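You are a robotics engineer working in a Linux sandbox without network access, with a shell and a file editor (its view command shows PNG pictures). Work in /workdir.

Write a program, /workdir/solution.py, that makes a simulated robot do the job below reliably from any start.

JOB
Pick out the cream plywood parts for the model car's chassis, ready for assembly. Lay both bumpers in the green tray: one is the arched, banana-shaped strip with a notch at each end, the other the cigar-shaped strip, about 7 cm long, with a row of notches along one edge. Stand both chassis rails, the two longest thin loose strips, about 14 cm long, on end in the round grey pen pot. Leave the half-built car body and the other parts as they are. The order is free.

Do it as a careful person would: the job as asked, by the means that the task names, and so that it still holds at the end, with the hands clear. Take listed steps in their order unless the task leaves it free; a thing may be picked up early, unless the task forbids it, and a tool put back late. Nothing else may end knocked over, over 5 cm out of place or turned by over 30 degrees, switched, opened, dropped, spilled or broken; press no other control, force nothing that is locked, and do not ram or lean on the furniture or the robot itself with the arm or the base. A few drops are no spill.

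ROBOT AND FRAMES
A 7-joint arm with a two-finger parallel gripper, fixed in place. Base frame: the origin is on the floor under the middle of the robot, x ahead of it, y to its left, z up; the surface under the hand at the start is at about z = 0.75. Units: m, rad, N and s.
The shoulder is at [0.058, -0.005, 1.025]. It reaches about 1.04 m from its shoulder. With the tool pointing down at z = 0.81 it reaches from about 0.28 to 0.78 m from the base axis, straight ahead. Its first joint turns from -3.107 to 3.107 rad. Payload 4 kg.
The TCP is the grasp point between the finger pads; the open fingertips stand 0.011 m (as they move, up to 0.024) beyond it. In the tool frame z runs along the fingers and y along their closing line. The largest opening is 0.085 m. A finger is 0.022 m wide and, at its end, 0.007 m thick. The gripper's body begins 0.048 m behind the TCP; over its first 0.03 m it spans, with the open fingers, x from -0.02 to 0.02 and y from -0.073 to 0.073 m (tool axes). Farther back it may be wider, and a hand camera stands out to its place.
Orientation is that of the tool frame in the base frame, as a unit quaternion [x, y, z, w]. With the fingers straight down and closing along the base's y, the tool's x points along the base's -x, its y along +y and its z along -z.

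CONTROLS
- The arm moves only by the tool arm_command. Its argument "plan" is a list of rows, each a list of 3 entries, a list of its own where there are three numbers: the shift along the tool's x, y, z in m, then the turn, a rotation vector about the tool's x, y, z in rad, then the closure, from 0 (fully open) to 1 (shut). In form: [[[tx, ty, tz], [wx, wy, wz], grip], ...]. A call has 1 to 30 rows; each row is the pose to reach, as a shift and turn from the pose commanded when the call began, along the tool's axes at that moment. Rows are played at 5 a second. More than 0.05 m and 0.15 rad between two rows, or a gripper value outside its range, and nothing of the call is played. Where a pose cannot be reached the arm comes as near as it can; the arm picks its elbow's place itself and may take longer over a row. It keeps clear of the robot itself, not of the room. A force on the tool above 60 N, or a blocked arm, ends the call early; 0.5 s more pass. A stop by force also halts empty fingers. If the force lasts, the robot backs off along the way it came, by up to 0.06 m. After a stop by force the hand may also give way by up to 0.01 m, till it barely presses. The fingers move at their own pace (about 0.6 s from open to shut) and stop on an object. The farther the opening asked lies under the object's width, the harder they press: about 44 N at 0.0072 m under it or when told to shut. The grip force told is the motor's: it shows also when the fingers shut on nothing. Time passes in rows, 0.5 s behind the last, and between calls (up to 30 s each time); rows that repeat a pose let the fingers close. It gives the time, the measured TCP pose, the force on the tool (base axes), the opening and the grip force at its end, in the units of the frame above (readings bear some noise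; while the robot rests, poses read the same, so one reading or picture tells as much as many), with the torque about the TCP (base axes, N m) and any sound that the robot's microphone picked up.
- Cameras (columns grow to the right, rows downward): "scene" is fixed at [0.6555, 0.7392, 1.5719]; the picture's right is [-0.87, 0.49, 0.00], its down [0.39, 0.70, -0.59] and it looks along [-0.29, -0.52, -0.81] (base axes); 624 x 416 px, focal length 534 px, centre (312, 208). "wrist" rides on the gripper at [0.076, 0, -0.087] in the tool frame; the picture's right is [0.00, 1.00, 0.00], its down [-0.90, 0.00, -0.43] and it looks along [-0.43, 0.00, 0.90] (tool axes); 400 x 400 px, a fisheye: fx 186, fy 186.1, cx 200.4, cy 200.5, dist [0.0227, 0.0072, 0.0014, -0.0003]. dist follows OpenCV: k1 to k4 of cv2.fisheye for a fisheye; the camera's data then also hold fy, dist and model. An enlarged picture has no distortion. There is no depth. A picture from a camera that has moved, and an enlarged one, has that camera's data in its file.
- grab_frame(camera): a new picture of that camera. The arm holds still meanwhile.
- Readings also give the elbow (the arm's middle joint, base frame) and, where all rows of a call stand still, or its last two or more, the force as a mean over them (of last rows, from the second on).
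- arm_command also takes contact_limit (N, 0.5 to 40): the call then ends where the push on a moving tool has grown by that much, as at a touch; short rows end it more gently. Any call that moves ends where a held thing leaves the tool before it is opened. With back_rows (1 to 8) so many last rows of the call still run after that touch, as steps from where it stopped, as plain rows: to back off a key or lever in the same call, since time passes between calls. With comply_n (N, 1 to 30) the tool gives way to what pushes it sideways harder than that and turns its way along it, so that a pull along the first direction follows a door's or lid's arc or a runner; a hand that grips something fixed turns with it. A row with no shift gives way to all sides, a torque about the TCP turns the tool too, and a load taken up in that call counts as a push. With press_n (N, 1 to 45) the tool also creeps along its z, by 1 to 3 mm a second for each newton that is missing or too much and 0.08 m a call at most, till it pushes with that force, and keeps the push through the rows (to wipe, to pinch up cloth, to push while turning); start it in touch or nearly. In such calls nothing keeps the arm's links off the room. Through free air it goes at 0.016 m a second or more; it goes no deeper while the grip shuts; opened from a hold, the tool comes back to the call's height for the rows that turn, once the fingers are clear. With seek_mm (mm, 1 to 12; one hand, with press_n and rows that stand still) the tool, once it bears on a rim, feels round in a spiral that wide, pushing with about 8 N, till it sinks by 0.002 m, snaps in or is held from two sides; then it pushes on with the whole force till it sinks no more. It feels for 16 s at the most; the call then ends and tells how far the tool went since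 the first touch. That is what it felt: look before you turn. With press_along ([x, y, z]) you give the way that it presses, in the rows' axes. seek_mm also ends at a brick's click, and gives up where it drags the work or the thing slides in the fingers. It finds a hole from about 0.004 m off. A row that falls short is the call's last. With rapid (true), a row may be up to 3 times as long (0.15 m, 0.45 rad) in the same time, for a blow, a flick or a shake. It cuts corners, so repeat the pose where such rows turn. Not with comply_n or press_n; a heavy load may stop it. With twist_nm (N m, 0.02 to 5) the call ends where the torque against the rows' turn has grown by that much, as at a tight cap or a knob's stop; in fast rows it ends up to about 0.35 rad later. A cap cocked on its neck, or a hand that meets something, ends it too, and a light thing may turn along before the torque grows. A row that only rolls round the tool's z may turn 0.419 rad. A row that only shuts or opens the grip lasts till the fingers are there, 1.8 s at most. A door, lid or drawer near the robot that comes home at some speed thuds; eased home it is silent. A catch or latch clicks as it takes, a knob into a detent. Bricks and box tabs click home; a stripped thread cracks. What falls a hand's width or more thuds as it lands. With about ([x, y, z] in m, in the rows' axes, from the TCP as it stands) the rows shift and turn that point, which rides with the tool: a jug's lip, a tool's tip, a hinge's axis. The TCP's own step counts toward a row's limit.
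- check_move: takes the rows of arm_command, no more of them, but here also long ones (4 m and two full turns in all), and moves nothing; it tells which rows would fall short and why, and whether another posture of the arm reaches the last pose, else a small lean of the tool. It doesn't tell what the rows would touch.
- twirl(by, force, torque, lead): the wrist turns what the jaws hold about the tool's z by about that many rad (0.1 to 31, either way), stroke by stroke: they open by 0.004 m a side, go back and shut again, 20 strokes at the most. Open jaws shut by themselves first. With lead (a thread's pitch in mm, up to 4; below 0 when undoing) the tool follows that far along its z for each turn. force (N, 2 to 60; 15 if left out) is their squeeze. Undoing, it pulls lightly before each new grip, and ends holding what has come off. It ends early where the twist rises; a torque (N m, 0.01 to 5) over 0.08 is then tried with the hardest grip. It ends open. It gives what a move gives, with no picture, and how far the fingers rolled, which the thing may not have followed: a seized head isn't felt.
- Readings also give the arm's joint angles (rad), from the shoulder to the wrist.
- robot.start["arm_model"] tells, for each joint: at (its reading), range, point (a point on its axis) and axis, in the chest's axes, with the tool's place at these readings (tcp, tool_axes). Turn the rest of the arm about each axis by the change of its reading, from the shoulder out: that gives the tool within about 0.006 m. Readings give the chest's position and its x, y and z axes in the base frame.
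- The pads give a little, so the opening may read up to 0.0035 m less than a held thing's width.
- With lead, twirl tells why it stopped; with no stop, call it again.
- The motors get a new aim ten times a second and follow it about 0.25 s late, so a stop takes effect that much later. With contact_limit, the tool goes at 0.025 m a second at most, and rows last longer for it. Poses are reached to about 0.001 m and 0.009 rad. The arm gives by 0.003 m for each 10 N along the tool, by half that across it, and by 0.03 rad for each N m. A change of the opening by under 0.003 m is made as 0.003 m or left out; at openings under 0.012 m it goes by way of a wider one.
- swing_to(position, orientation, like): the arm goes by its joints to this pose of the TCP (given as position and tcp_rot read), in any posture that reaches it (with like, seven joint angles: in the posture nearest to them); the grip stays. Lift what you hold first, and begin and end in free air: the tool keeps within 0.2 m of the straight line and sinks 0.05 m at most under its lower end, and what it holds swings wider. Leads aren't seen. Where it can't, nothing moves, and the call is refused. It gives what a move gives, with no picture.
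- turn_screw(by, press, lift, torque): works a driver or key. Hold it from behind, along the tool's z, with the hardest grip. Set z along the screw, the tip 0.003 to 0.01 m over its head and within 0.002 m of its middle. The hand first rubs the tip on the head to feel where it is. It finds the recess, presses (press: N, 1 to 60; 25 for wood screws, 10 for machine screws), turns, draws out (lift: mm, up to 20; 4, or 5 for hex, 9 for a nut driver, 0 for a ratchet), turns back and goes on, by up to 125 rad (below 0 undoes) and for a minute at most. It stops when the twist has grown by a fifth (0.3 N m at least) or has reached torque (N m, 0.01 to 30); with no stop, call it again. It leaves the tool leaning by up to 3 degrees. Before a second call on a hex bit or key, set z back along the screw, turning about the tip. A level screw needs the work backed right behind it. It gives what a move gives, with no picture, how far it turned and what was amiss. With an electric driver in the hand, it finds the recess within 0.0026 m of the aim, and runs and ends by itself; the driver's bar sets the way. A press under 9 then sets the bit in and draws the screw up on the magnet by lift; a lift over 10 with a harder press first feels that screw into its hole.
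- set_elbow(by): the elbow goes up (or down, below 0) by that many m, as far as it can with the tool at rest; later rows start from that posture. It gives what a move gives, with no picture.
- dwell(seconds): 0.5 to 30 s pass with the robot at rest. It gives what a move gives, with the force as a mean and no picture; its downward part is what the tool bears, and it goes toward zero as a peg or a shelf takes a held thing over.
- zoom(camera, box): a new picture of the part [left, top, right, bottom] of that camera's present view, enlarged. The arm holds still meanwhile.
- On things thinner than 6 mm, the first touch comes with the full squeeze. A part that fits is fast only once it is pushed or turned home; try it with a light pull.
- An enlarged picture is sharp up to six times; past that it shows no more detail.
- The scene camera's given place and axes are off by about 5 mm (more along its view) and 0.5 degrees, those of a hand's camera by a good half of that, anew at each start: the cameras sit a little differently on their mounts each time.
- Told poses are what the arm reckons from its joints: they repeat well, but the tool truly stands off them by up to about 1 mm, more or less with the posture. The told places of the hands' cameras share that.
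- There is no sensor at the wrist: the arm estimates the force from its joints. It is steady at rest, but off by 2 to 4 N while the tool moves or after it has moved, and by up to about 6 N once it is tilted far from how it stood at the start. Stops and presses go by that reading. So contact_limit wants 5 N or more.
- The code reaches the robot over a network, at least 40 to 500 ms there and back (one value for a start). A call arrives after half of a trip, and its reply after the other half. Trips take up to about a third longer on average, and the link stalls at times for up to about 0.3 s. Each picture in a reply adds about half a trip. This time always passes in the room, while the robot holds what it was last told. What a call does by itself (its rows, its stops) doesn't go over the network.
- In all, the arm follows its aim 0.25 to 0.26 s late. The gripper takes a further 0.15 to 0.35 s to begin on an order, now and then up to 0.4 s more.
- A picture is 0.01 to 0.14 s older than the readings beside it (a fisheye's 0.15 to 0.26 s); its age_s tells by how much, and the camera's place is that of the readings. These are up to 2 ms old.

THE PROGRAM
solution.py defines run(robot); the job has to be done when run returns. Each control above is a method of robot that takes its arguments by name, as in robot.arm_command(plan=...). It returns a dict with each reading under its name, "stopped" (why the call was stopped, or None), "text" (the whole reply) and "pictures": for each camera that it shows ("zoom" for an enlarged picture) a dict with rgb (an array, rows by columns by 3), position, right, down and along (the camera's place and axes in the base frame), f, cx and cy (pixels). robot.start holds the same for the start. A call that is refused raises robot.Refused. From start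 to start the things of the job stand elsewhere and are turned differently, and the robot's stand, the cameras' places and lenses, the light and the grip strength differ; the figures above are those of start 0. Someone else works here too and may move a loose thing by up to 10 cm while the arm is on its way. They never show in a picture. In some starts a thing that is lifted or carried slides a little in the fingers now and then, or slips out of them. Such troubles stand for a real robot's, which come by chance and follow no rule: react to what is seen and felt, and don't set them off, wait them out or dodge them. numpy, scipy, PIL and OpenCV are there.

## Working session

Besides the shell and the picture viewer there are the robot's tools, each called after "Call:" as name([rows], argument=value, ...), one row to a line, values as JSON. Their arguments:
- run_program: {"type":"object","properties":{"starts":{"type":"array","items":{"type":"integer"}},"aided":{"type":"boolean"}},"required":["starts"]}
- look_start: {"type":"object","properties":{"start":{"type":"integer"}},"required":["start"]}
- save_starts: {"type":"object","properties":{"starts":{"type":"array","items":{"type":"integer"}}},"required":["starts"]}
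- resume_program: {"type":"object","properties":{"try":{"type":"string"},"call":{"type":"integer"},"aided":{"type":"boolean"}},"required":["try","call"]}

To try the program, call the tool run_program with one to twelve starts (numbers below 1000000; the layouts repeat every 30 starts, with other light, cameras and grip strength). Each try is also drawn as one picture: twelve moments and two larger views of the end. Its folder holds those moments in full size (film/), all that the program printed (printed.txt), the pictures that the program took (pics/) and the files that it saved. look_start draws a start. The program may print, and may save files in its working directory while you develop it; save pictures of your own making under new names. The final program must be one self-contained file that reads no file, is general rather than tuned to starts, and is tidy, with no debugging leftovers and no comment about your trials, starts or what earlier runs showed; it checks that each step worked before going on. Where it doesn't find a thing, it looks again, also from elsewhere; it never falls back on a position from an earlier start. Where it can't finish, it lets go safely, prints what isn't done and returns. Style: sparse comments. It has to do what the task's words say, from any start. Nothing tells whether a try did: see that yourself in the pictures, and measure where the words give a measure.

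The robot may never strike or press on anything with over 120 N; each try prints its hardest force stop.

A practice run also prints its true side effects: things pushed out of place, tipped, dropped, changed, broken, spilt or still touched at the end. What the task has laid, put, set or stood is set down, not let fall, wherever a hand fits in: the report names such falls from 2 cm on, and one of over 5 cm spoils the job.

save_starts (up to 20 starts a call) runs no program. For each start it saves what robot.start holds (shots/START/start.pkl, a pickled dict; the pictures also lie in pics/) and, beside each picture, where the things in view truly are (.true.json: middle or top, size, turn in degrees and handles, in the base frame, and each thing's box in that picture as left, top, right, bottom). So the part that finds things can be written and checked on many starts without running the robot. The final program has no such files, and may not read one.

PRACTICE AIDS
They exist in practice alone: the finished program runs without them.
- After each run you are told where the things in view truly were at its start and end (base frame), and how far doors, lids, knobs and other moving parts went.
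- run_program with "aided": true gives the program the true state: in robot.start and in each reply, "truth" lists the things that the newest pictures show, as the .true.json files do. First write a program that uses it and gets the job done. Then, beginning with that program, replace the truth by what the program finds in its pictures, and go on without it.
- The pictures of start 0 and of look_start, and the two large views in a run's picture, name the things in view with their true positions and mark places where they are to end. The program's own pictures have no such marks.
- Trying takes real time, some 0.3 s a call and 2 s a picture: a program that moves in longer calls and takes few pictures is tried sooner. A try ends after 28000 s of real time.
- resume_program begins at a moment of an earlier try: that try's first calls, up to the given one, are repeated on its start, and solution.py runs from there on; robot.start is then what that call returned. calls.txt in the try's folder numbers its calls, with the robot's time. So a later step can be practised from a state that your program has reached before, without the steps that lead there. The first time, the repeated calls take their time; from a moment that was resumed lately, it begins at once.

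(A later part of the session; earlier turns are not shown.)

View /workdir/dev/o.png

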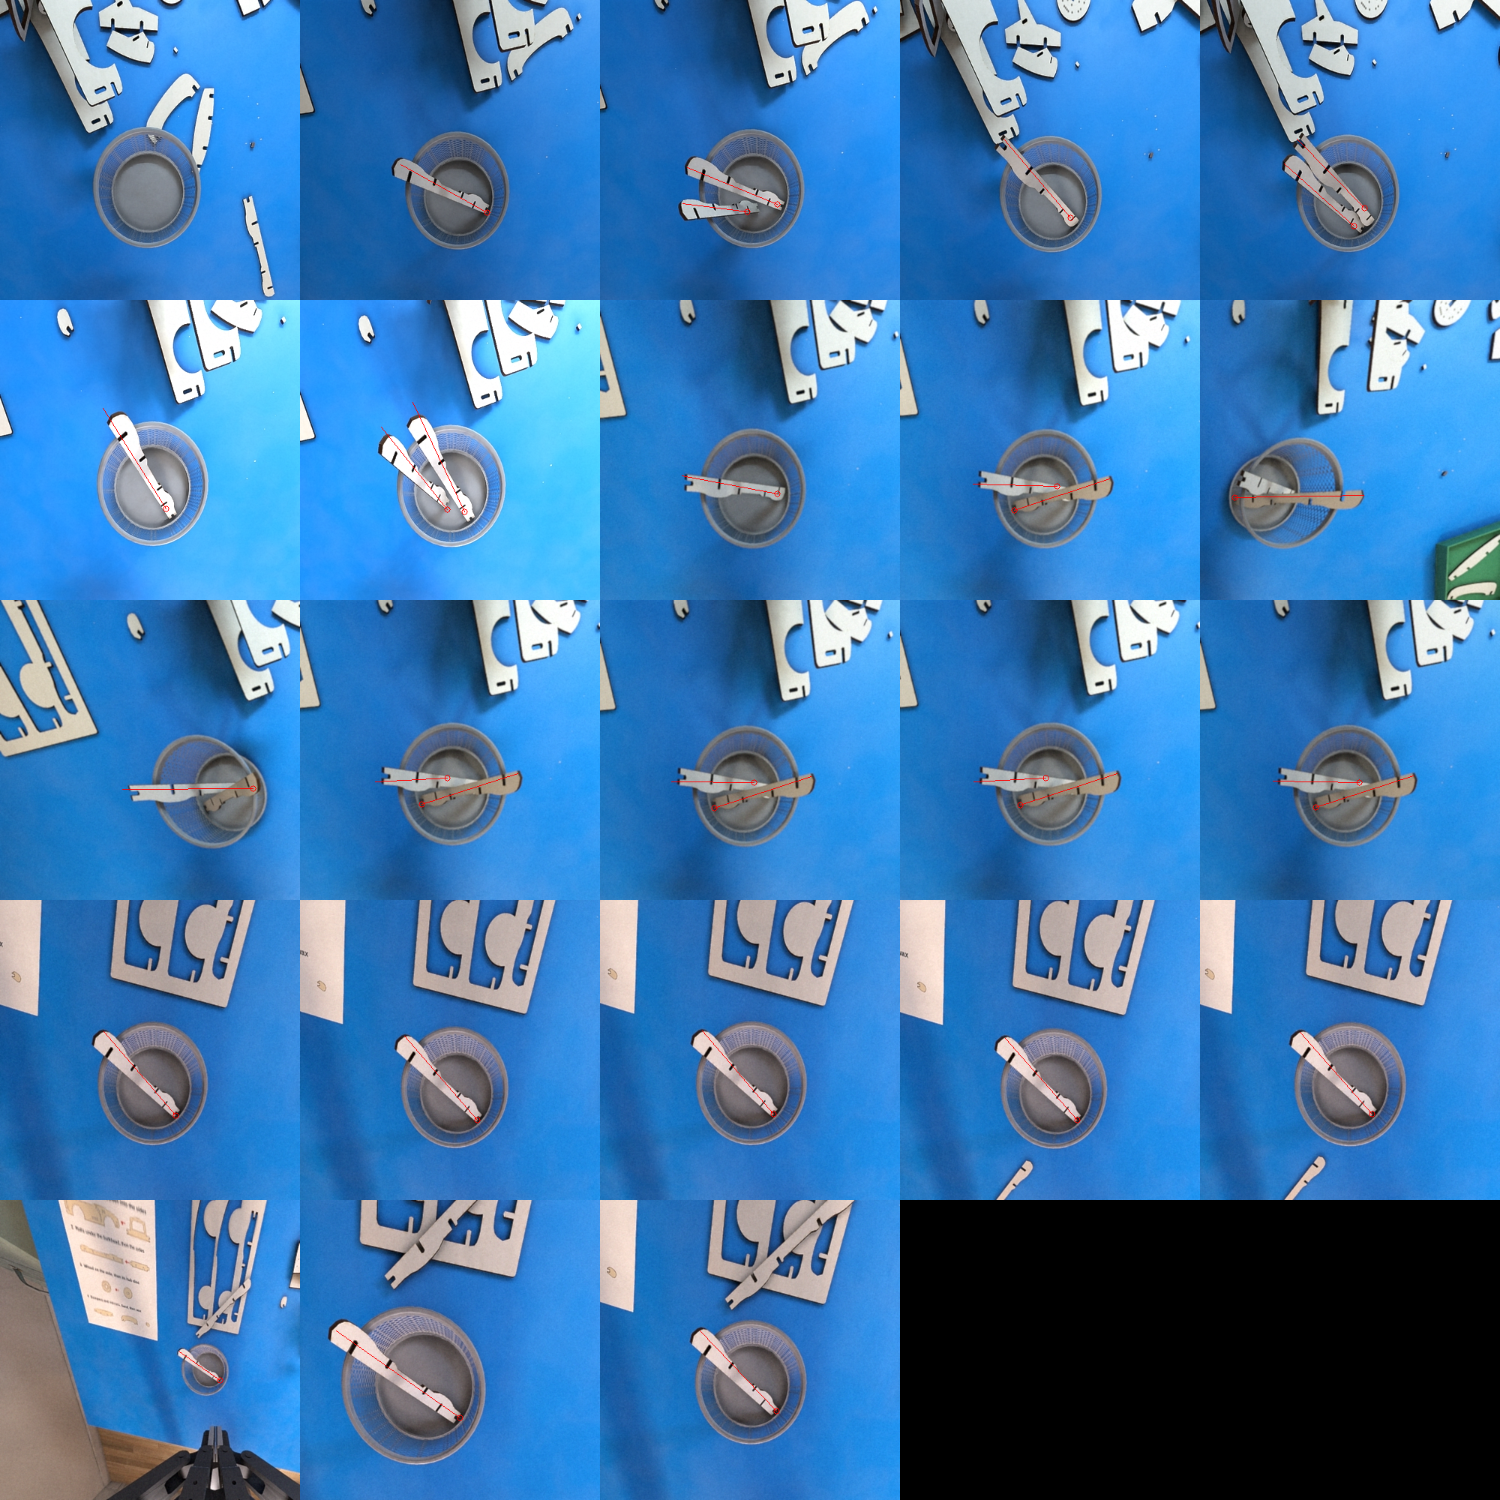

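```bash
cd /workdir && wc -l src/*.py solution.py && cat src/a_head.py && cat src/b_vision.py
```

```text
   207 src/a_head.py
   335 src/b_vision.py
   251 src/c_arm.py
   625 src/d_job.py
  1469 solution.py
  2887 total
"""Lay the model car's two bumpers in the green tray and stand its two rails in the pen pot."""
from dataclasses import dataclass, replace
from functools import lru_cache
from itertools import product

import cv2
import numpy as np
from scipy import ndimage
from scipy.optimize import minimize
from scipy.spatial.transform import Rotation

TABLE = 0.75
PLY = 0.003
FACE = TABLE + PLY
TRAY_HALF = np.array([0.065, 0.045])
TRAY_WALL = 0.003
TRAY_FLOOR = TABLE + 0.0015
TRAY_TOP = TABLE + 0.016
POT_RADIUS = 0.04
POT_FLOOR = TABLE + 0.003
POT_TOP = TABLE + 0.098
CLUTTER_TOP = TABLE + 0.085
REACH = 0.95
FULL_GAP = 0.085
PAD_HALF = 0.011
PAD_THICK = 0.007
UP = np.array([0.0, 0.0, 1.0])

# Outlines of the plywood parts: x, y in mm about the middle of the bounding box.
RAIL_OUTLINE = [
    68.5, -6.5, 39.2, -6.5, 39.2, 0.5, 35.8, 0.5, 35.8, -6.5, -52.9, -6.5, -52.9, 0.6, -56.3, 0.6,
    -56.3, -6.5, -66.6, -6.5, -68.5, -1.6, -67.2, 2.4, -65.2, 4.7, -62.8, 5.9, -58.4, 6.5,
    -50.7, 6.5, -45.6, 5.9, -40.7, 4.2, -30.3, 3.5, -30.3, -1.5, -26.9, -1.5, -26.9, 3.5,
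    -24.4, 3.5, -19.1, 1.6, 8.2, 1.6, 9.3, 3.5, 10.8, 3.5, 10.8, -1.5, 14.2, -1.5, 14.2, 3.5,
    21.5, 3.5, 27.5, 5.8, 31.1, 6.4, 41.7, 6.5, 47.7, 5.7, 55.8, 3.6, 68.5, 3.5, 68.5, 0.2,
    63.4, 0.2, 63.4, -3.2, 68.5, -3.2]
CIGAR_OUTLINE = [
    -35.6, -3.0, -35.5, 4.7, -26.5, 6.5, -16.9, 7.6, 2.8, 8.3, 21.2, 6.9, 34.3, 4.5, 35.6, -4.3,
    31.6, -5.3, 31.6, -1.4, 28.2, -1.4, 28.2, -5.9, 14.5, -7.8, 14.5, -3.5, 11.1, -3.5,
    11.1, -8.0, -4.6, -8.3, -11.0, -7.8, -11.0, -3.1, -14.4, -3.1, -14.4, -7.4, -27.6, -4.7,
    -27.6, 0.3, -31.0, 0.3, -31.0, -3.9]
BANANA_OUTLINE = [
    31.5, -10.5, 28.7, -10.5, 28.7, -5.2, 25.4, -5.2, 25.4, -10.5, 20.7, -10.5, 20.4, -8.8,
    19.3, -7.8, 15.5, -6.0, 8.3, -4.6, 0.2, -4.0, -8.1, -4.3, -14.6, -5.5, -19.0, -7.6,
    -20.4, -10.5, -24.2, -10.5, -24.2, -5.3, -27.6, -5.3, -27.6, -10.5, -31.5, -10.5,
    -31.1, -2.3, -30.4, 1.0, -28.0, 4.8, -25.5, 6.8, -21.9, 8.3, -14.2, 9.6, -2.9, 10.5,
    8.0, 10.5, 17.5, 9.8, 25.2, 8.1, 29.0, 5.4, 30.7, 1.1]


# ---------------------------------------------------------------- geometry

def unit(v):
    return v / np.linalg.norm(v, axis=-1, keepdims=True)


def wrap(angle):
    return (angle + np.pi) % (2 * np.pi) - np.pi


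def heading(yaw):
    return np.array([np.cos(yaw), np.sin(yaw), 0.0])


def turn(vector):
    return cv2.Rodrigues(np.asarray(vector, float))[0]


def turn_of(matrix):
    return Rotation.from_matrix(matrix).as_rotvec()


def at_height(xy, z):
    xy = np.asarray(xy, float)[..., :2]
    return np.concatenate([xy, np.full(xy.shape[:-1] + (1,), z)], -1)


def circle(count):
    a = np.arange(count) * 2 * np.pi / count
    return np.stack([np.cos(a), np.sin(a), 0 * a], 1)


def ramp(x, zero, one):
    return np.clip((x - zero) / (one - zero), 0, 1)


def polish(score, start, steps):
    """The nearest maximum of a score: (parameters, value)."""
    start, steps = np.asarray(start, float), np.asarray(steps, float)
    n = len(start)
    best = minimize(lambda v: -score(start + v * steps), np.zeros(n), method="Nelder-Mead",
                    options={"initial_simplex": np.vstack([np.zeros(n), np.eye(n)]),
                             "xatol": 0.03, "fatol": 1e-4, "maxfev": 90 * n})
    return start + best.x * steps, -best.fun


def peaks(score, count, spacing):
    """The (row, column) of the highest places of a map, some way apart."""
    score = score.astype(np.float32)
    for _ in range(count):
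        row, col = np.unravel_index(np.argmax(score), score.shape)
        yield row, col
        cv2.circle(score, (int(col), int(row)), int(spacing), -9, -1)


class Shape:
    """A flat part's outline, with probe points on both sides of it."""

    def __init__(self, name, outline):
        self.name = name
        corners = np.array(outline, np.float32).reshape(-1, 2)
        self.corners = corners.astype(float) / 1000
        self.length = np.ptp(self.corners[:, 0])
        sides = np.roll(self.corners, -1, 0) - self.corners
        counts = (np.linalg.norm(sides, axis=1) / 0.001).astype(int) + 1
        self.edge = np.vstack([a + side * (np.arange(n)[:, None] + 0.5) / n
                               for a, side, n in zip(self.corners, sides, counts)])
        outward = np.sign(cv2.contourArea(corners, oriented=True)) * unit(sides)[:, ::-1] * [1, -1]
        self.normals = np.repeat(outward, counts, 0)
        low, high = corners.min(0) - 4, corners.max(0) + 4
        grid = np.array(list(product(np.arange(low[0], high[0], 0.73),
                                     np.arange(low[1], high[1], 0.47))))
        self.depth = np.array([cv2.pointPolygonTest(corners, tuple(p), True) for p in grid]) / 1000
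        self.probes = grid / 1000


RAIL = Shape("chassis rail", RAIL_OUTLINE)
CIGAR = Shape("cigar-shaped bumper", CIGAR_OUTLINE)
BANANA = Shape("banana-shaped bumper", BANANA_OUTLINE)


@dataclass
class Part:
    """A shape in space; the columns of axes run along it, across it and off its upper face."""
    shape: Shape
    centre: np.ndarray
    axes: np.ndarray
    score: float = 0.0

    @property
    def yaw(self):
        return np.arctan2(self.axes[1, 0], self.axes[0, 0])

    def points(self, local):
        return self.centre + local @ self.axes[:, :2].T

    def outline(self):
        return self.points(self.shape.edge)

    def ends(self):
        return self.points(np.array([[-0.5, 0], [0.5, 0]]) * self.shape.length)

    def foot(self):
        return min(self.ends(), key=lambda end: end[2])

    def surroundings(self, share):
        return self.outline() + share * (self.outline() - self.centre)

    def moved(self, rotation, shift):
        return replace(self, centre=rotation @ self.centre + shift, axes=rotation @ self.axes)


def lying(shape, centre, yaw, mirror, score=0.0):
    axes = np.column_stack([heading(yaw), mirror * heading(yaw + np.pi / 2), UP])
    return Part(shape, centre, axes, score)


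@dataclass
class Tray:
    centre: np.ndarray
    yaw: float
    score: float = 0.0

    def points(self, local, z):
        return at_height(self.centre, z) + at_height(local, 0) @ turn(self.yaw * UP).T

    def room(self, points):
        """How far points lie inside the walls."""
        local = (at_height(points, 0) - at_height(self.centre, 0)) @ turn(self.yaw * UP)
        return (TRAY_HALF - TRAY_WALL - np.abs(local[..., :2])).min(-1)

    def walls(self):
        corners = TRAY_HALF * np.array([[1, 1], [-1, 1], [-1, -1], [1, -1]])
        ring = np.vstack([np.linspace(a, b, 40) for a, b in zip(corners, np.roll(corners, 1, 0))])
        inner = ring * (1 - TRAY_WALL / TRAY_HALF)
        return np.vstack([self.points(r, z) for r in (ring, inner)
                          for z in (TABLE + 0.008, TRAY_TOP)])


class Grid:
    """A raster over the table: columns along x, rows along y."""

    def __init__(self, low, high, step):
        self.low, self.step = np.asarray(low, float)[:2], step
        size = np.maximum(np.ceil((np.asarray(high)[:2] - self.low) / step).astype(int), 8)
        self.xy = self.low + step * np.stack(np.meshgrid(np.arange(size[0]), np.arange(size[1])), -1)
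        self.shape = self.xy.shape[:2]

    @classmethod
    def around(cls, centre, half, step):
        return cls(centre[:2] - half, centre[:2] + half, step)

    def fill(self, polygon):
        mask = np.zeros(self.shape, np.uint8)
        cells = np.round((polygon[:, :2] - self.low) / self.step).astype(np.int32)
        return cv2.fillPoly(mask, [cells], 1) > 0


# ---------------------------------------------------------------- vision

class View:
    """A picture, its camera, and how much each pixel looks like each material."""

    def __init__(self, picture, shift=0.0, tool=None):
        self.camera, self.tool = picture, tool
        self.eye = np.array(picture["position"], float) + shift
        self.axes = np.array([picture["right"], picture["down"], picture["along"]], float)
        self.rgb = np.asarray(picture["rgb"], np.float32)[..., :3]
        self.hidden = np.zeros(self.rgb.shape[:2], np.uint8)
        red, green, blue = cv2.split(cv2.GaussianBlur(self.rgb, (0, 0), 0.6) + 1)
        self.blue = (red < 0.55 * blue) & (green < 0.9 * blue) & (blue > 75)
        red0, green0, blue0 = self.table_colour()
        lit = (red - red0) / np.maximum(blue0 - red0, 30)
        self.cream = ramp(lit, 0.2, 0.7) * ramp(blue / red, 0.45, 0.6)
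        self.green = ramp(green / np.maximum(red, blue), 1.05, 1.25) * ramp(green, 10, 25)
        self.neutral = ramp(red / blue, 0.4, 0.8) * ramp(red / blue, 1.5, 1.25) * (1 - self.green)
        self.grey = self.neutral * ramp(green / green0, 0.35, 0.55) * ramp(green / green0, 1.65, 1.35)
        self.bare = ((red / blue < red0 / blue0 + 0.2) & (green < 0.95 * blue)
                     & (blue > 0.45 * blue0)).astype(np.float32)

    def table_colour(self):
        """The blue top's colour near each pixel: the reference for light and colour cast."""
        height, width = self.blue.shape
        weight = self.blue.astype(np.float32)
        stack = cv2.resize(np.dstack([self.rgb * weight[..., None], weight]),
                           (width // 8, height // 8), interpolation=cv2.INTER_AREA)
        stack = (cv2.GaussianBlur(stack, (0, 0), 2) + 0.02 * cv2.GaussianBlur(stack, (0, 0), 8)
                 + 1e-4 * np.float32([40, 120, 200, 1]))
        return cv2.split(cv2.resize(stack[..., :3] / stack[..., 3:], (width, height)) + 1)

    def pixels(self, points):
        c = self.camera
        x, y, z = np.moveaxis((points - self.eye) @ self.axes.T, -1, 0)
        if c.get("model") == "fisheye":
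            r = np.hypot(x, y) + 1e-9
            t = np.arctan2(r, z)
            scale = t * np.polyval(list(c["dist"][::-1]) + [1], t * t) / r
            ahead = t < 1.1
        else:
            scale, ahead = 1 / np.maximum(z, 1e-3), z > 1e-3
        uv = np.stack([c["cx"] + c["f"] * x * scale, c["cy"] + c.get("fy", c["f"]) * y * scale], -1)
        return np.where(ahead[..., None], uv, -1e4).astype(np.float32)

    def sample(self, layer, points):
        uv = self.pixels(points).reshape(-1, 2) - 0.5
        block = np.resize(uv, (len(uv) // 256 + 1, 256, 2))
        values = cv2.remap(layer, block, None, cv2.INTER_LINEAR).reshape(-1, *layer.shape[2:])
        return values[:len(uv)].reshape(points.shape[:-1] + layer.shape[2:])

    def top(self, layer, grid, z):
        return self.sample(layer, at_height(grid.xy, z))

    def sees(self, points):
        """Whether points are in the picture and, for the wrist camera, short of the fingers."""
        uv = self.pixels(points)
        seen = np.all((uv > 1) & (uv < np.array(self.blue.shape[::-1]) - 1), -1)
        if self.tool is not None:
            ray = (points - self.eye) @ self.tool
            seen &= ray[..., 0] > -0.56 * ray[..., 2]
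        return seen & (self.sample(self.hidden, points) == 0)

    def hide(self, corners):
        """Count what lies behind a convex body as unseen."""
        hull = cv2.convexHull(self.pixels(corners).astype(np.int32))
        cv2.fillPoly(self.hidden, [hull], 1)
        cv2.polylines(self.hidden, [hull], True, 1, 5)

    def grain(self, point):
        """The size of a pixel at a point."""
        return np.linalg.norm(point - self.eye) / self.camera["f"]

    def onto(self, points, z):
        """Where the rays through points meet a level plane."""
        ray = points - self.eye
        return self.eye + ray * ((z - self.eye[2]) / np.minimum(ray[..., 2:], -1e-3))


def table_outline(views):
    grid = Grid.around(np.zeros(2), 1.3, 0.005)
    blue = np.any([v.top(v.blue.astype(np.float32), grid, TABLE) > 0.5 for v in views], 0)
    labels, count = ndimage.label(ndimage.binary_opening(blue, iterations=2))
    if not count:
        return REACH * circle(24)[:, :2]
    main = labels == np.argmax(np.bincount(labels.ravel())[1:]) + 1
    return cv2.convexHull(grid.xy[main].astype(np.float32))[:, 0].astype(float)


def probe(view, part, band):
    """The creaminess, and the depth inside the part, of the probes in view near its outline."""
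    near = np.abs(part.shape.depth) < band
    points = part.points(part.shape.probes[near])
    shown = view.sample(view.hidden, points) == 0
    shown |= shown.mean() < 0.5
    return view.sample(view.cream, points[shown]), part.shape.depth[near][shown]


def contrast(view, part, band):
    """1 where the picture is cream just inside the part's outline and not just outside it."""
    cream, depth = probe(view, part, band)
    return cream[depth > 0].mean() - cream[depth <= 0].mean()


def likeness(view, part):
    """The correlation of the picture with the part's outline, blurred as the camera would."""
    blur = 0.0003 + 0.9 * view.grain(part.centre)
    cream, depth = probe(view, part, min(0.0015 + 2 * blur, 0.004))
    return np.corrcoef(cream, np.tanh(depth / blur))[0, 1] if cream.std() > 0.05 else 0.0


def fit_lying(view, part):
    """Refine a level part's place and turn, and its height by its apparent size."""
    def posed(v):
        return replace(part, centre=view.onto(part.centre + [v[0], v[1], 0], part.centre[2] + v[3]),
                       axes=turn(v[2] * UP) @ part.axes)

    def score(v):
        return contrast(view, posed(v), band) - 150 * v[3] ** 2

    v, slides = np.zeros(4), np.arange(-0.008, 0.0081, 0.002)[:, None] * np.r_[part.axes[:2, 0], 0, 0]
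    for band in (0.004, max(0.0015, 2 * view.grain(part.centre))):
        v, _ = polish(score, max(v + slides, key=score),
                      [band / 3, band / 3, 0.6 * band / part.shape.length, 0.002])
    best = posed(v)
    best.score = likeness(view, best)
    return best


def find_parts(view, shape, grid, count, allowed=None):
    """The best places of a shape lying within a grid, best first."""
    cream = view.top(view.cream, grid, FACE)
    half = int((shape.length / 2 + 0.006) / grid.step) + 1
    inside, ring = shape.depth > 0, (shape.depth < 0) & (shape.depth > -0.004)
    weight = inside / inside.sum() - ring / ring.sum()
    best, best_yaw = np.full(grid.shape, -9, np.float32), np.zeros(grid.shape)
    for yaw in np.arange(0, 2 * np.pi, 0.005 / shape.length):
        cells = np.round(shape.probes @ turn(yaw * UP)[:2, :2].T / grid.step).astype(int) + half
        kernel = np.zeros((2 * half + 1, 2 * half + 1), np.float32)
        np.add.at(kernel, tuple(np.clip(cells, 0, 2 * half).T[::-1]), weight)
        score = cv2.filter2D(cream, -1, kernel, borderType=cv2.BORDER_CONSTANT)
        best_yaw[score > best] = yaw
        best = np.maximum(best, score)
    if allowed is not None:
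        best[~allowed] = -9
    found = []
    for cell in peaks(best, count, 0.4 * shape.length / grid.step):
        if best[cell] > 0.3:
            centre = at_height(grid.xy[cell], FACE)
            fits = [fit_lying(view, lying(shape, centre, best_yaw[cell] + flip, mirror))
                    for flip, mirror in ((0, 1), (0, -1), (np.pi, 1), (np.pi, -1))]
            found.append(max(fits, key=lambda p: p.score))
    return sorted(found, key=lambda p: -p.score)


def settled(view, part):
    """The part put on the table, unless it clearly lies higher."""
    if part.centre[2] > FACE + 0.007:
        return part
    return replace(part, centre=view.onto(part.centre, FACE))


def litter(view, part):
    """Points on the flat things round a part."""
    grid = Grid.around(part.centre, part.shape.length / 2 + 0.03, 0.001)
    z = part.centre[2]
    taken = (view.top(np.maximum(view.bare, view.green), grid, z) < 0.5) & view.sees(at_height(grid.xy, z))
    own = ndimage.binary_dilation(grid.fill(part.outline()), iterations=3)
    taken = ndimage.binary_opening(taken & ~own & (view.top(view.cream, grid, z) > 0.4))
    taken[::2, ::2] = taken[1::2, 1::2] = False
    return at_height(grid.xy[taken], z - 0.001)


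def sharpness(view, part, span, pivot):
    """How well a part's outline, away from the fingers, runs along edges of a pale thing."""
    edge, step = part.shape.edge, span * part.shape.normals
    inner, outer = (view.sample(view.rgb, part.points(edge + k * step)) + 10 for k in (-1, 1))
    jump = ramp(np.abs(inner - outer).sum(1) / (inner + outer).sum(1), 0.01, 0.1)
    pale = ramp(inner[:, 0] / inner[:, 2], 0.6, 0.8) * ramp(inner[:, 1], 50, 80)
    free = np.linalg.norm(part.points(edge) - pivot, axis=1) > 0.016
    return np.mean((jump * pale)[free])


def fit_held(view, part, pivot, axis):
    """The pose of a part in the fingers: it may have slid, or swung about their axis."""
    def posed(v):
        rotation = turn(v[1] * axis) @ turn(v[3] * part.axes[:, 2])
        slid = replace(part, centre=part.points(np.array([v[0], v[2]])))
        return slid.moved(rotation, pivot - rotation @ pivot)

    def score(v, span):
        return sharpness(view, posed(v), span, pivot) - 0.05 * abs(v[1]) - abs(v[0])

    starts = product(np.arange(-0.021, 0.022, 0.003), np.arange(-0.9, 0.91, 0.075), [0], [-0.03, 0, 0.03])
    fits = []
    for v in [np.zeros(4)] + sorted(starts, key=lambda v: -score(v, 0.0016))[:4]:
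        for span in (0.0016, 0.0008):
            v, value = polish(lambda v: score(v, span), v, [span, 0.03, span / 2, 0.012])
        fits.append((value, v))
    value, v = max(fits, key=lambda fit: fit[0])
    return replace(posed(v), score=value)


def camera_offset(wide, narrow, gaps, tcp):
    """The wrist camera's offset on its mount, from its view of the pads at two openings."""
    change = np.abs(wide.rgb - narrow.rgb).sum(-1) / (wide.rgb.sum(-1) + narrow.rgb.sum(-1) + 60)
    change = ramp(cv2.GaussianBlur(change, (0, 0), 0.7), 0.04, 0.16)
    inside, outside = [], []
    for gap, side, depth in product(gaps, (1, -1), (0.0003, 0.0008, 0.0016)):
        tip, y = tip_length(gap), gap / 2
        edges = [([PAD_HALF, y + 0.001, tip], [PAD_HALF, y + 0.005, tip], [0.7, 0, 0.7], 10),
                 ([0.008, y, tip], [-0.008, y, tip], [0, -1, 0], 8),
                 ([-PAD_HALF, y, tip - 0.004], [-PAD_HALF, y, tip - 0.012], [0, -1, 0], 4)]
        for a, b, out, count in edges:
            line, step = np.linspace(a, b, count), depth * np.array(out)
            inside.append((line - step) * [1, side, 1])
            outside.append((line + step) * [1, side, 1])
    inside, outside = np.vstack(inside), np.vstack(outside)

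    def score(offset):
        a, b = (wide.sample(change, tcp + (points - offset) @ wide.tool.T) for points in (inside, outside))
        return a.mean() - b.mean()

    steps = np.arange(-0.009, 0.0091, 0.0015)
    return polish(score, max(product(steps, repeat=3), key=lambda v: score(np.array(v))), [0.0007] * 3)


def find_tray(view, grid, allowed):
    green = (view.top(view.green, grid, TRAY_TOP - 0.008) > 0.5) & allowed
    labels, count = ndimage.label(ndimage.binary_closing(green, iterations=2))
    sizes = np.bincount(labels.ravel())[1:] * grid.step ** 2
    if not count or sizes.max() < 0.003:
        return None
    (x, y), (a, b), angle = cv2.minAreaRect(grid.xy[labels == np.argmax(sizes) + 1].astype(np.float32))
    patch = Grid.around(np.array([x, y]), 0.13, 0.001)
    # Bare table speaks against the tray; whatever lies in it or hides it says nothing.
    green = view.top(view.green, patch, TRAY_TOP) > 0.5
    bare = (view.top(view.bare, patch, TRAY_TOP) > 0.5) & ~green
    corners = TRAY_HALF * np.array([[1, 1], [-1, 1], [-1, -1], [1, -1]])

    def silhouette(v, grown=0.0):
        tray, ring = Tray(v[:2], v[2]), corners + grown * np.sign(corners)
        points = np.vstack([tray.points(ring, TRAY_TOP), view.onto(tray.points(ring, TABLE), TRAY_TOP)])
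        return patch.fill(cv2.convexHull(points[:, :2].astype(np.float32))[:, 0])

    def score(v):
        return sum(green[mask].sum() - bare[mask].sum()
                   for mask in (silhouette(v, grown) for grown in (-0.002, 0, 0.002))) / 3e4

    yaw = np.radians(angle) + (np.pi / 2 if b > a else 0)
    v, _ = max((polish(score, [x, y, yaw + k * np.pi / 2], [0.006, 0.006, 0.08]) for k in (0, 1)),
               key=lambda result: result[1])
    core = silhouette(v, -0.004)
    fringe = silhouette(v, 0.012) & ~silhouette(v, 0.004)
    if bare[core].mean() > 0.04 or green[fringe].mean() > 0.08 or green[core].mean() < 0.35:
        return None
    return Tray(v[:2], v[2], green[core].mean())


def pot_likeness(view, xy):
    """Evidence for the pot at xy: a grey floor with an edge, and a rim that stands out."""
    ring = circle(48)

    def across(points):
        """Outward directions, square to the line of sight."""
        normal = unit(np.cross(np.cross(UP, ring), points - view.eye))
        return normal * np.sign((normal * ring).sum(1, keepdims=True))

    def mean(values, points):
        seen = view.sees(points)
        return values[seen].sum() / max(seen.sum(), 0.7 * len(seen))

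    base = at_height(xy, POT_FLOOR)
    disc = np.vstack([base + r * ring for r in (0.012, 0.024, 0.033)])
    floor = mean(view.sample(view.grey, disc), disc)
    foot = base + (POT_RADIUS - 0.001) * ring
    rim = at_height(xy, POT_TOP - 0.003) + (POT_RADIUS - 0.001) * ring
    edge = ridge = 0.0
    for span in (0.004, 0.008):
        step = span * across(foot)
        edge += mean(view.sample(view.grey, foot - step) - view.sample(view.grey, foot + step), foot) / 2
        step = (span + 0.002) * across(rim)
        inner, middle, outer = (view.sample(view.rgb, rim + k * step) for k in (-1, 0, 1))
        jump = np.minimum(np.abs(middle - inner).sum(1), np.abs(middle - outer).sum(1))
        ridge += mean(ramp(jump / (middle.sum(1) + 30), 0.02, 0.2) * view.sample(view.neutral, rim), rim) / 2
    return floor * (edge + 2 * ridge)


def find_pot(view, grid, allowed):
    """The likeliest place of the pot, and its score."""
    r = np.hypot(*np.mgrid[-0.055:0.0551:grid.step, -0.055:0.0551:grid.step])
    disc, ring = r < 0.037, (r > 0.043) & (r < 0.055)
    kernel = (disc / disc.sum() - 0.7 * ring / ring.sum()).astype(np.float32)
    grey = view.top(view.grey, grid, POT_FLOOR) * view.sees(at_height(grid.xy, POT_FLOOR))
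    score = cv2.filter2D(grey.astype(np.float32), -1, kernel, borderType=cv2.BORDER_CONSTANT)
    score[~allowed] = -9
    shifts = 0.004 * np.array(list(product(range(-3, 4), repeat=2)))
    fits = []
    for cell in peaks(score, 3, 0.03 / grid.step):
        if score[cell] > 0.15:
            start = max(grid.xy[cell] + shifts, key=lambda xy: pot_likeness(view, xy))
            fits.append(polish(lambda xy: pot_likeness(view, xy), start, [0.002, 0.002]))
    return max(fits, key=lambda fit: fit[1], default=(np.zeros(2), 0.0))


def find_standing(view, pot):
    """Rails that lean in the pot, seen from above, each as its (foot, top)."""
    feet = Grid.around(pot, 0.036, 0.004).xy.reshape(-1, 2)
    feet = at_height(feet[np.linalg.norm(feet - pot[:2], axis=1) < 0.036], POT_FLOOR)
    rests = at_height(pot, POT_TOP) + (POT_RADIUS - 0.005) * circle(72)
    feet, rests = np.repeat(feet, len(rests), 0), np.tile(rests, (len(feet), 1))
    ways = unit(rests - feet)
    lines = feet[:, None] + ways[:, None] * np.linspace(0.02, RAIL.length - 0.006, 20)[:, None]
    side = 0.011 * unit(np.cross(ways, rests - view.eye))[:, None]
    # Plywood is brighter than the pot's floor or, in shade, warmer.
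    red, _, blue = cv2.split(cv2.GaussianBlur(view.rgb, (0, 0), 0.0012 / view.grain(rests[0])) + 1)
    bright, warm = (layer / np.percentile(view.sample(layer, feet[::72]), 35) for layer in (red, red / blue))
    light = np.maximum(ramp(bright, 1.2, 1.45) * ramp(warm, 0.8, 0.9), ramp(warm, 1.12, 1.25) * ramp(bright, 0.5, 0.8))
    middle, left, right = (view.sample(light, lines + k * side) for k in (0, -1, 1))
    ridge = middle * (1 - (left + right) / 3)
    lengths = np.linalg.norm(view.pixels(lines[:, -1]) - view.pixels(lines[:, 0]), axis=1)
    found = []
    for _ in range(2):
        evidence = (ridge.mean(1) - 0.3) * lengths * view.grain(rests[0])
        best = np.argmax(evidence)
        if evidence[best] < 0.014:
            break
        found.append((feet[best], feet[best] + RAIL.length * ways[best]))
        taken = np.zeros(light.shape, np.float32)
        ends = view.pixels(np.array(found[-1])).astype(int)
        cv2.line(taken, tuple(ends[0]), tuple(ends[1]), 1, int(0.019 / view.grain(rests[0])) + 1)
        ridge = ridge * (1 - view.sample(taken, lines))
    return found
```

```bash
cd /workdir && cat src/c_arm.py
```

```text
# ---------------------------------------------------------------- arm

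class Mishap(Exception):
    """A step did not go as planned."""


@dataclass
class Pose:
    """A TCP pose: tool x heads along yaw (not wrapped), tilt swings the fingers that way."""
    p: np.ndarray
    yaw: float
    tilt: float = 0.0
    lean: float = 0.0

    @property
    def R(self):
        return turn(self.yaw * UP) @ turn([self.lean, 0, 0]) @ turn([0, -self.tilt, 0]) * [1, -1, -1]

    def shifted(self, by):
        return replace(self, p=self.p + by)

    def unwound(self, roll=0.0):
        """The same pose, with the yaw that leaves the last joint nearest to a given roll."""
        ahead = np.arctan2(self.p[1], self.p[0]) + roll
        return replace(self, yaw=ahead + wrap(self.yaw - ahead))

    def carry(self, part):
        """A part given in the tool frame, in the base frame."""
        return part.moved(self.R, self.p)

    def take(self, part):
        return part.moved(self.R.T, -self.R.T @ self.p)


def between(poses, step, swing):
    """Poses along straight legs, at most step and swing apart; the first is left out."""
    path = []
    for a, b in zip(poses, poses[1:]):
        u, v = (np.r_[pose.p, pose.yaw, pose.tilt, pose.lean] for pose in (a, b))
        count = max(np.linalg.norm(v[:3] - u[:3]) / step, np.linalg.norm(v[3:] - u[3:]) / swing, 1)
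        path += [Pose(w[:3], *w[3:]) for w in np.linspace(u, v, int(np.ceil(count)) + 1)[1:]]
    return path


def tip_length(gap):
    """How far the fingertips stand beyond the TCP; they swing on links as they close."""
    return np.sqrt(0.0575 ** 2 - (gap / 2 - 0.0055) ** 2) - 0.033


def tip_corners(gap):
    y = gap / 2 + PAD_THICK
    return np.array(list(product((-PAD_HALF, PAD_HALF), (-y, y), [tip_length(gap)])))


def box_distance(points, low, high):
    out = np.maximum(low - points, points - high)
    return np.linalg.norm(np.maximum(out, 0), axis=-1) + np.minimum(out.max(-1), 0)


def hand_boxes(gap):
    """The +y half of the hand as boxes in the tool frame, from the pad back to the wrist."""
    tip, y = tip_length(gap), gap / 2
    return np.array([
        [[-PAD_HALF, y, tip - 0.038], [PAD_HALF, y + PAD_THICK, tip]],
        [[-PAD_HALF, y, tip - 0.045], [PAD_HALF, y + 0.013, tip - 0.007]],
        [[-0.015, 0, tip - 0.055], [0.015, y + 0.026, tip - 0.036]],
        [[-0.019, 0, -0.047], [0.019, y + 0.041, -0.028]],
        [[-0.020, 0, -0.100], [0.020, min(y + 0.055, 0.075), -0.047]],
        [[-0.055, 0, -0.122], [0.098, 0.018, -0.081]],
        [[-0.038, 0, -0.330], [0.038, 0.038, -0.098]],
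        [[0.030, 0, -0.175], [0.078, 0.047, -0.133]]])


def clearance(pose, gap, obstacles, load=None):
    """The distance, up to 0.03 m, from the hand and what it holds to a cloud of points."""
    boxes, tip = hand_boxes(gap), tip_length(gap)
    local = (obstacles - pose.p) @ pose.R
    local = local[(np.abs(local[:, 1]) < 0.105) & (np.abs(local[:, 0] - 0.03) < 0.15)]
    folded = np.column_stack([local[:, 0], np.abs(local[:, 1]), local[:, 2]])
    least = box_distance(folded[folded[:, 2] < tip + 0.03, None], boxes[:, 0], boxes[:, 1]).min(initial=0.03)
    if load is not None:
        half = load.shape.corners.max(0)
        inside = box_distance((local - load.centre) @ load.axes, np.r_[-half, -PLY], np.r_[half, 0])
        least = min(least, inside.min(initial=0.03))
    return least


class Kinematics:
    def __init__(self, start):
        model = start["arm_model"]
        chest, origin = np.array(start["chest axes"]).T, np.array(start["chest position"])
        self.zero = np.array(model["at"])
        self.low, self.high = np.array(model["range"]).T
        self.points = np.array(model["point"]) @ chest.T + origin
        self.axes = unit(np.array(model["axis"]) @ chest.T)
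        self.tcp = chest @ model["tcp"] + origin
        self.tool = Rotation.from_matrix(chest @ np.array(model["tool_axes"]).T).as_matrix()

    def forward(self, q):
        R, t, points, axes = np.eye(3), np.zeros(3), [], []
        for point, axis, angle in zip(self.points, self.axes, q - self.zero):
            points.append(R @ point + t)
            axes.append(R @ axis)
            R = R @ turn(axis * angle)
            t = points[-1] - R @ point
        return R @ self.tcp + t, R @ self.tool, np.array(points), np.array(axes)

    def solve(self, pose, q):
        """Joint angles near q that reach a pose, or None."""
        goal = pose.R
        for _ in range(30):
            p, R, points, axes = self.forward(q)
            error = np.r_[pose.p - p, 0.3 * cv2.Rodrigues(goal @ R.T)[0].ravel()]
            if np.linalg.norm(error) < 5e-4:
                return q
            J = np.vstack([np.cross(axes, p - points).T, 0.3 * axes.T])
            change = J.T @ np.linalg.solve(J @ J.T + 1e-4 * np.eye(6), error)
            q = np.clip(q + change * min(1, 0.4 / np.abs(change).max()), self.low + 0.03, self.high - 0.03)
        return None

    def in_reach(self, pose):
        shoulder, elbow, wrist = self.points[[1, 3, 5]]
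        span = np.linalg.norm(pose.p - pose.R[:, 2] * np.linalg.norm(self.tcp - wrist) - shoulder)
        return 0.24 < span < np.linalg.norm(elbow - shoulder) + np.linalg.norm(wrist - elbow) - 0.003

    def drawn_in(self, pose):
        """The pose, moved towards the base as far as it takes to reach it."""
        poses = (pose.shifted(-by * unit(at_height(pose.p, 0))) for by in np.arange(0, 0.3, 0.01))
        return next(filter(self.in_reach, poses), pose)

    def upright(self, pose):
        """The elbow-up posture at a pose whose tool points about down."""
        ahead = np.arctan2(pose.p[1], pose.p[0] - self.points[0, 0])
        return self.solve(pose, np.array([ahead, 0.5, 0, 1.6, 0, 1.0, pose.yaw - ahead]))

    def strain(self, q):
        """A cost for joints near their ends, a stretched wrist or an elbow swung out."""
        room = np.minimum(q - self.low, self.high - q)
        return (ramp(room, 0.3, 0.03) ** 2).sum() + ramp(q[5], 0.45, 0.05) ** 2 + 0.5 * q[2] ** 2

    def trace(self, q, poses):
        """Follow legs between poses: the last posture (None if out of reach) and the worst strain."""
        worst = 0.0
        for pose in between(poses, 0.08, 0.3):
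            q = self.solve(pose, q)
            if q is None:
                return None, np.inf
            worst = max(worst, self.strain(q))
        return q, worst


class Arm:
    def __init__(self, robot):
        self.robot, self.kinematics = robot, Kinematics(robot.start)
        self.closure, self.load = 0.0, None
        self.read(robot.start)
        self.pose = self.measured

    def read(self, reply):
        self.q = np.array(reply["joint angles"])
        self.gap, self.squeeze = reply["finger_gap"], reply["grasp_force"]
        yaw, lean, tilt = Rotation.from_matrix(
            Rotation.from_quat(reply["tcp_rot"]).as_matrix() * [1, -1, -1]).as_euler("ZXY")
        self.measured = Pose(np.array(reply["position"]), yaw, -tilt, lean).unwound(self.q[6])

    def settle(self):
        self.read(self.robot.dwell(seconds=0.8))

    def rows(self, path):
        R, rows, last = self.pose.R, [], np.zeros(3)
        for pose in path:
            spin = turn_of(R.T @ pose.R)
            if np.linalg.norm(spin - last) > np.pi:
                spin -= 2 * np.pi * unit(spin)
            rows.append([((pose.p - self.pose.p) @ R).tolist(), spin.tolist(), self.closure])
            last = spin
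        return rows

    def can_follow(self, poses):
        path = between([self.pose] + poses, 0.3, 0.7)[:30]
        try:
            return not self.robot.check_move(plan=self.rows(path)).get("would fall short")
        except self.robot.Refused:
            return True

    def play(self, path, **limits):
        """Returns why the rows were stopped, if they were."""
        reply = self.robot.arm_command(plan=self.rows(path), **limits)
        self.read(reply)
        self.pose = self.measured if reply["stopped"] else path[-1]
        if self.load is not None and (self.gap < 0.005 or "left the tool" in (reply["stopped"] or "")):
            self.load = None
            raise Mishap("the part slipped out of the fingers")
        return reply["stopped"]

    def go(self, *poses, step=0.035, **limits):
        path = between([self.pose, *poses], step, 0.1)
        for k in range(0, len(path), 24):
            stopped = self.play(path[k:k + 24], **limits)
            if stopped:
                raise Mishap(stopped)
        off, askew = self.measured.p - self.pose.p, turn_of(self.measured.R.T @ self.pose.R)
        if np.linalg.norm(off) > 0.005 or np.linalg.norm(askew) > 0.04:
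            self.pose = self.measured
            raise Mishap("the arm fell short")

    def rise(self, height):
        """Go straight up as far as the arm reaches, then up and inwards."""
        if self.pose.p[2] < height - 0.001:
            top = replace(self.pose, p=at_height(self.pose.p, height))
            straight = list(filter(self.kinematics.in_reach, between([self.pose, top], 0.01, 1)))
            self.go(*straight[-1:], self.kinematics.drawn_in(top))

    def touch(self, goal, early, late):
        """Feel straight down to a pose, slowly from early above it to late under it.

        Returns how far above the pose the touch came, or None.
        """
        for height, step, limit in ((early, 0.005, 10), (-late, 0.001, 5)):
            path = between([self.pose, goal.shifted(height * UP)], step, 0.1)
            for k in range(0, len(path), 30):
                if self.play(path[k:k + 30], contact_limit=limit):
                    self.pose = replace(goal, p=at_height(goal.p, self.measured.p[2]))
                    return self.measured.p[2] - goal.p[2]
        return None

    def grip(self, gap):
        self.closure = float(np.clip(1 - gap / FULL_GAP, 0, 1))
        self.play([self.pose])

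    def release(self, gap):
        self.load = None
        self.grip(gap)
        if self.gap < gap - 0.003:
            self.grip(gap)

    def swing(self, pose):
        """Go by the joints to the upright posture at a pose; False if that can't be done."""
        q = self.kinematics.upright(pose)
        if q is None:
            return False
        try:
            reply = self.robot.swing_to(position=pose.p.tolist(), like=q.tolist(),
                                        orientation=Rotation.from_matrix(pose.R).as_quat().tolist())
        except self.robot.Refused:
            return False
        self.read(reply)
        self.pose = self.measured if reply["stopped"] else pose.unwound(self.q[6])
        return not reply["stopped"]
```

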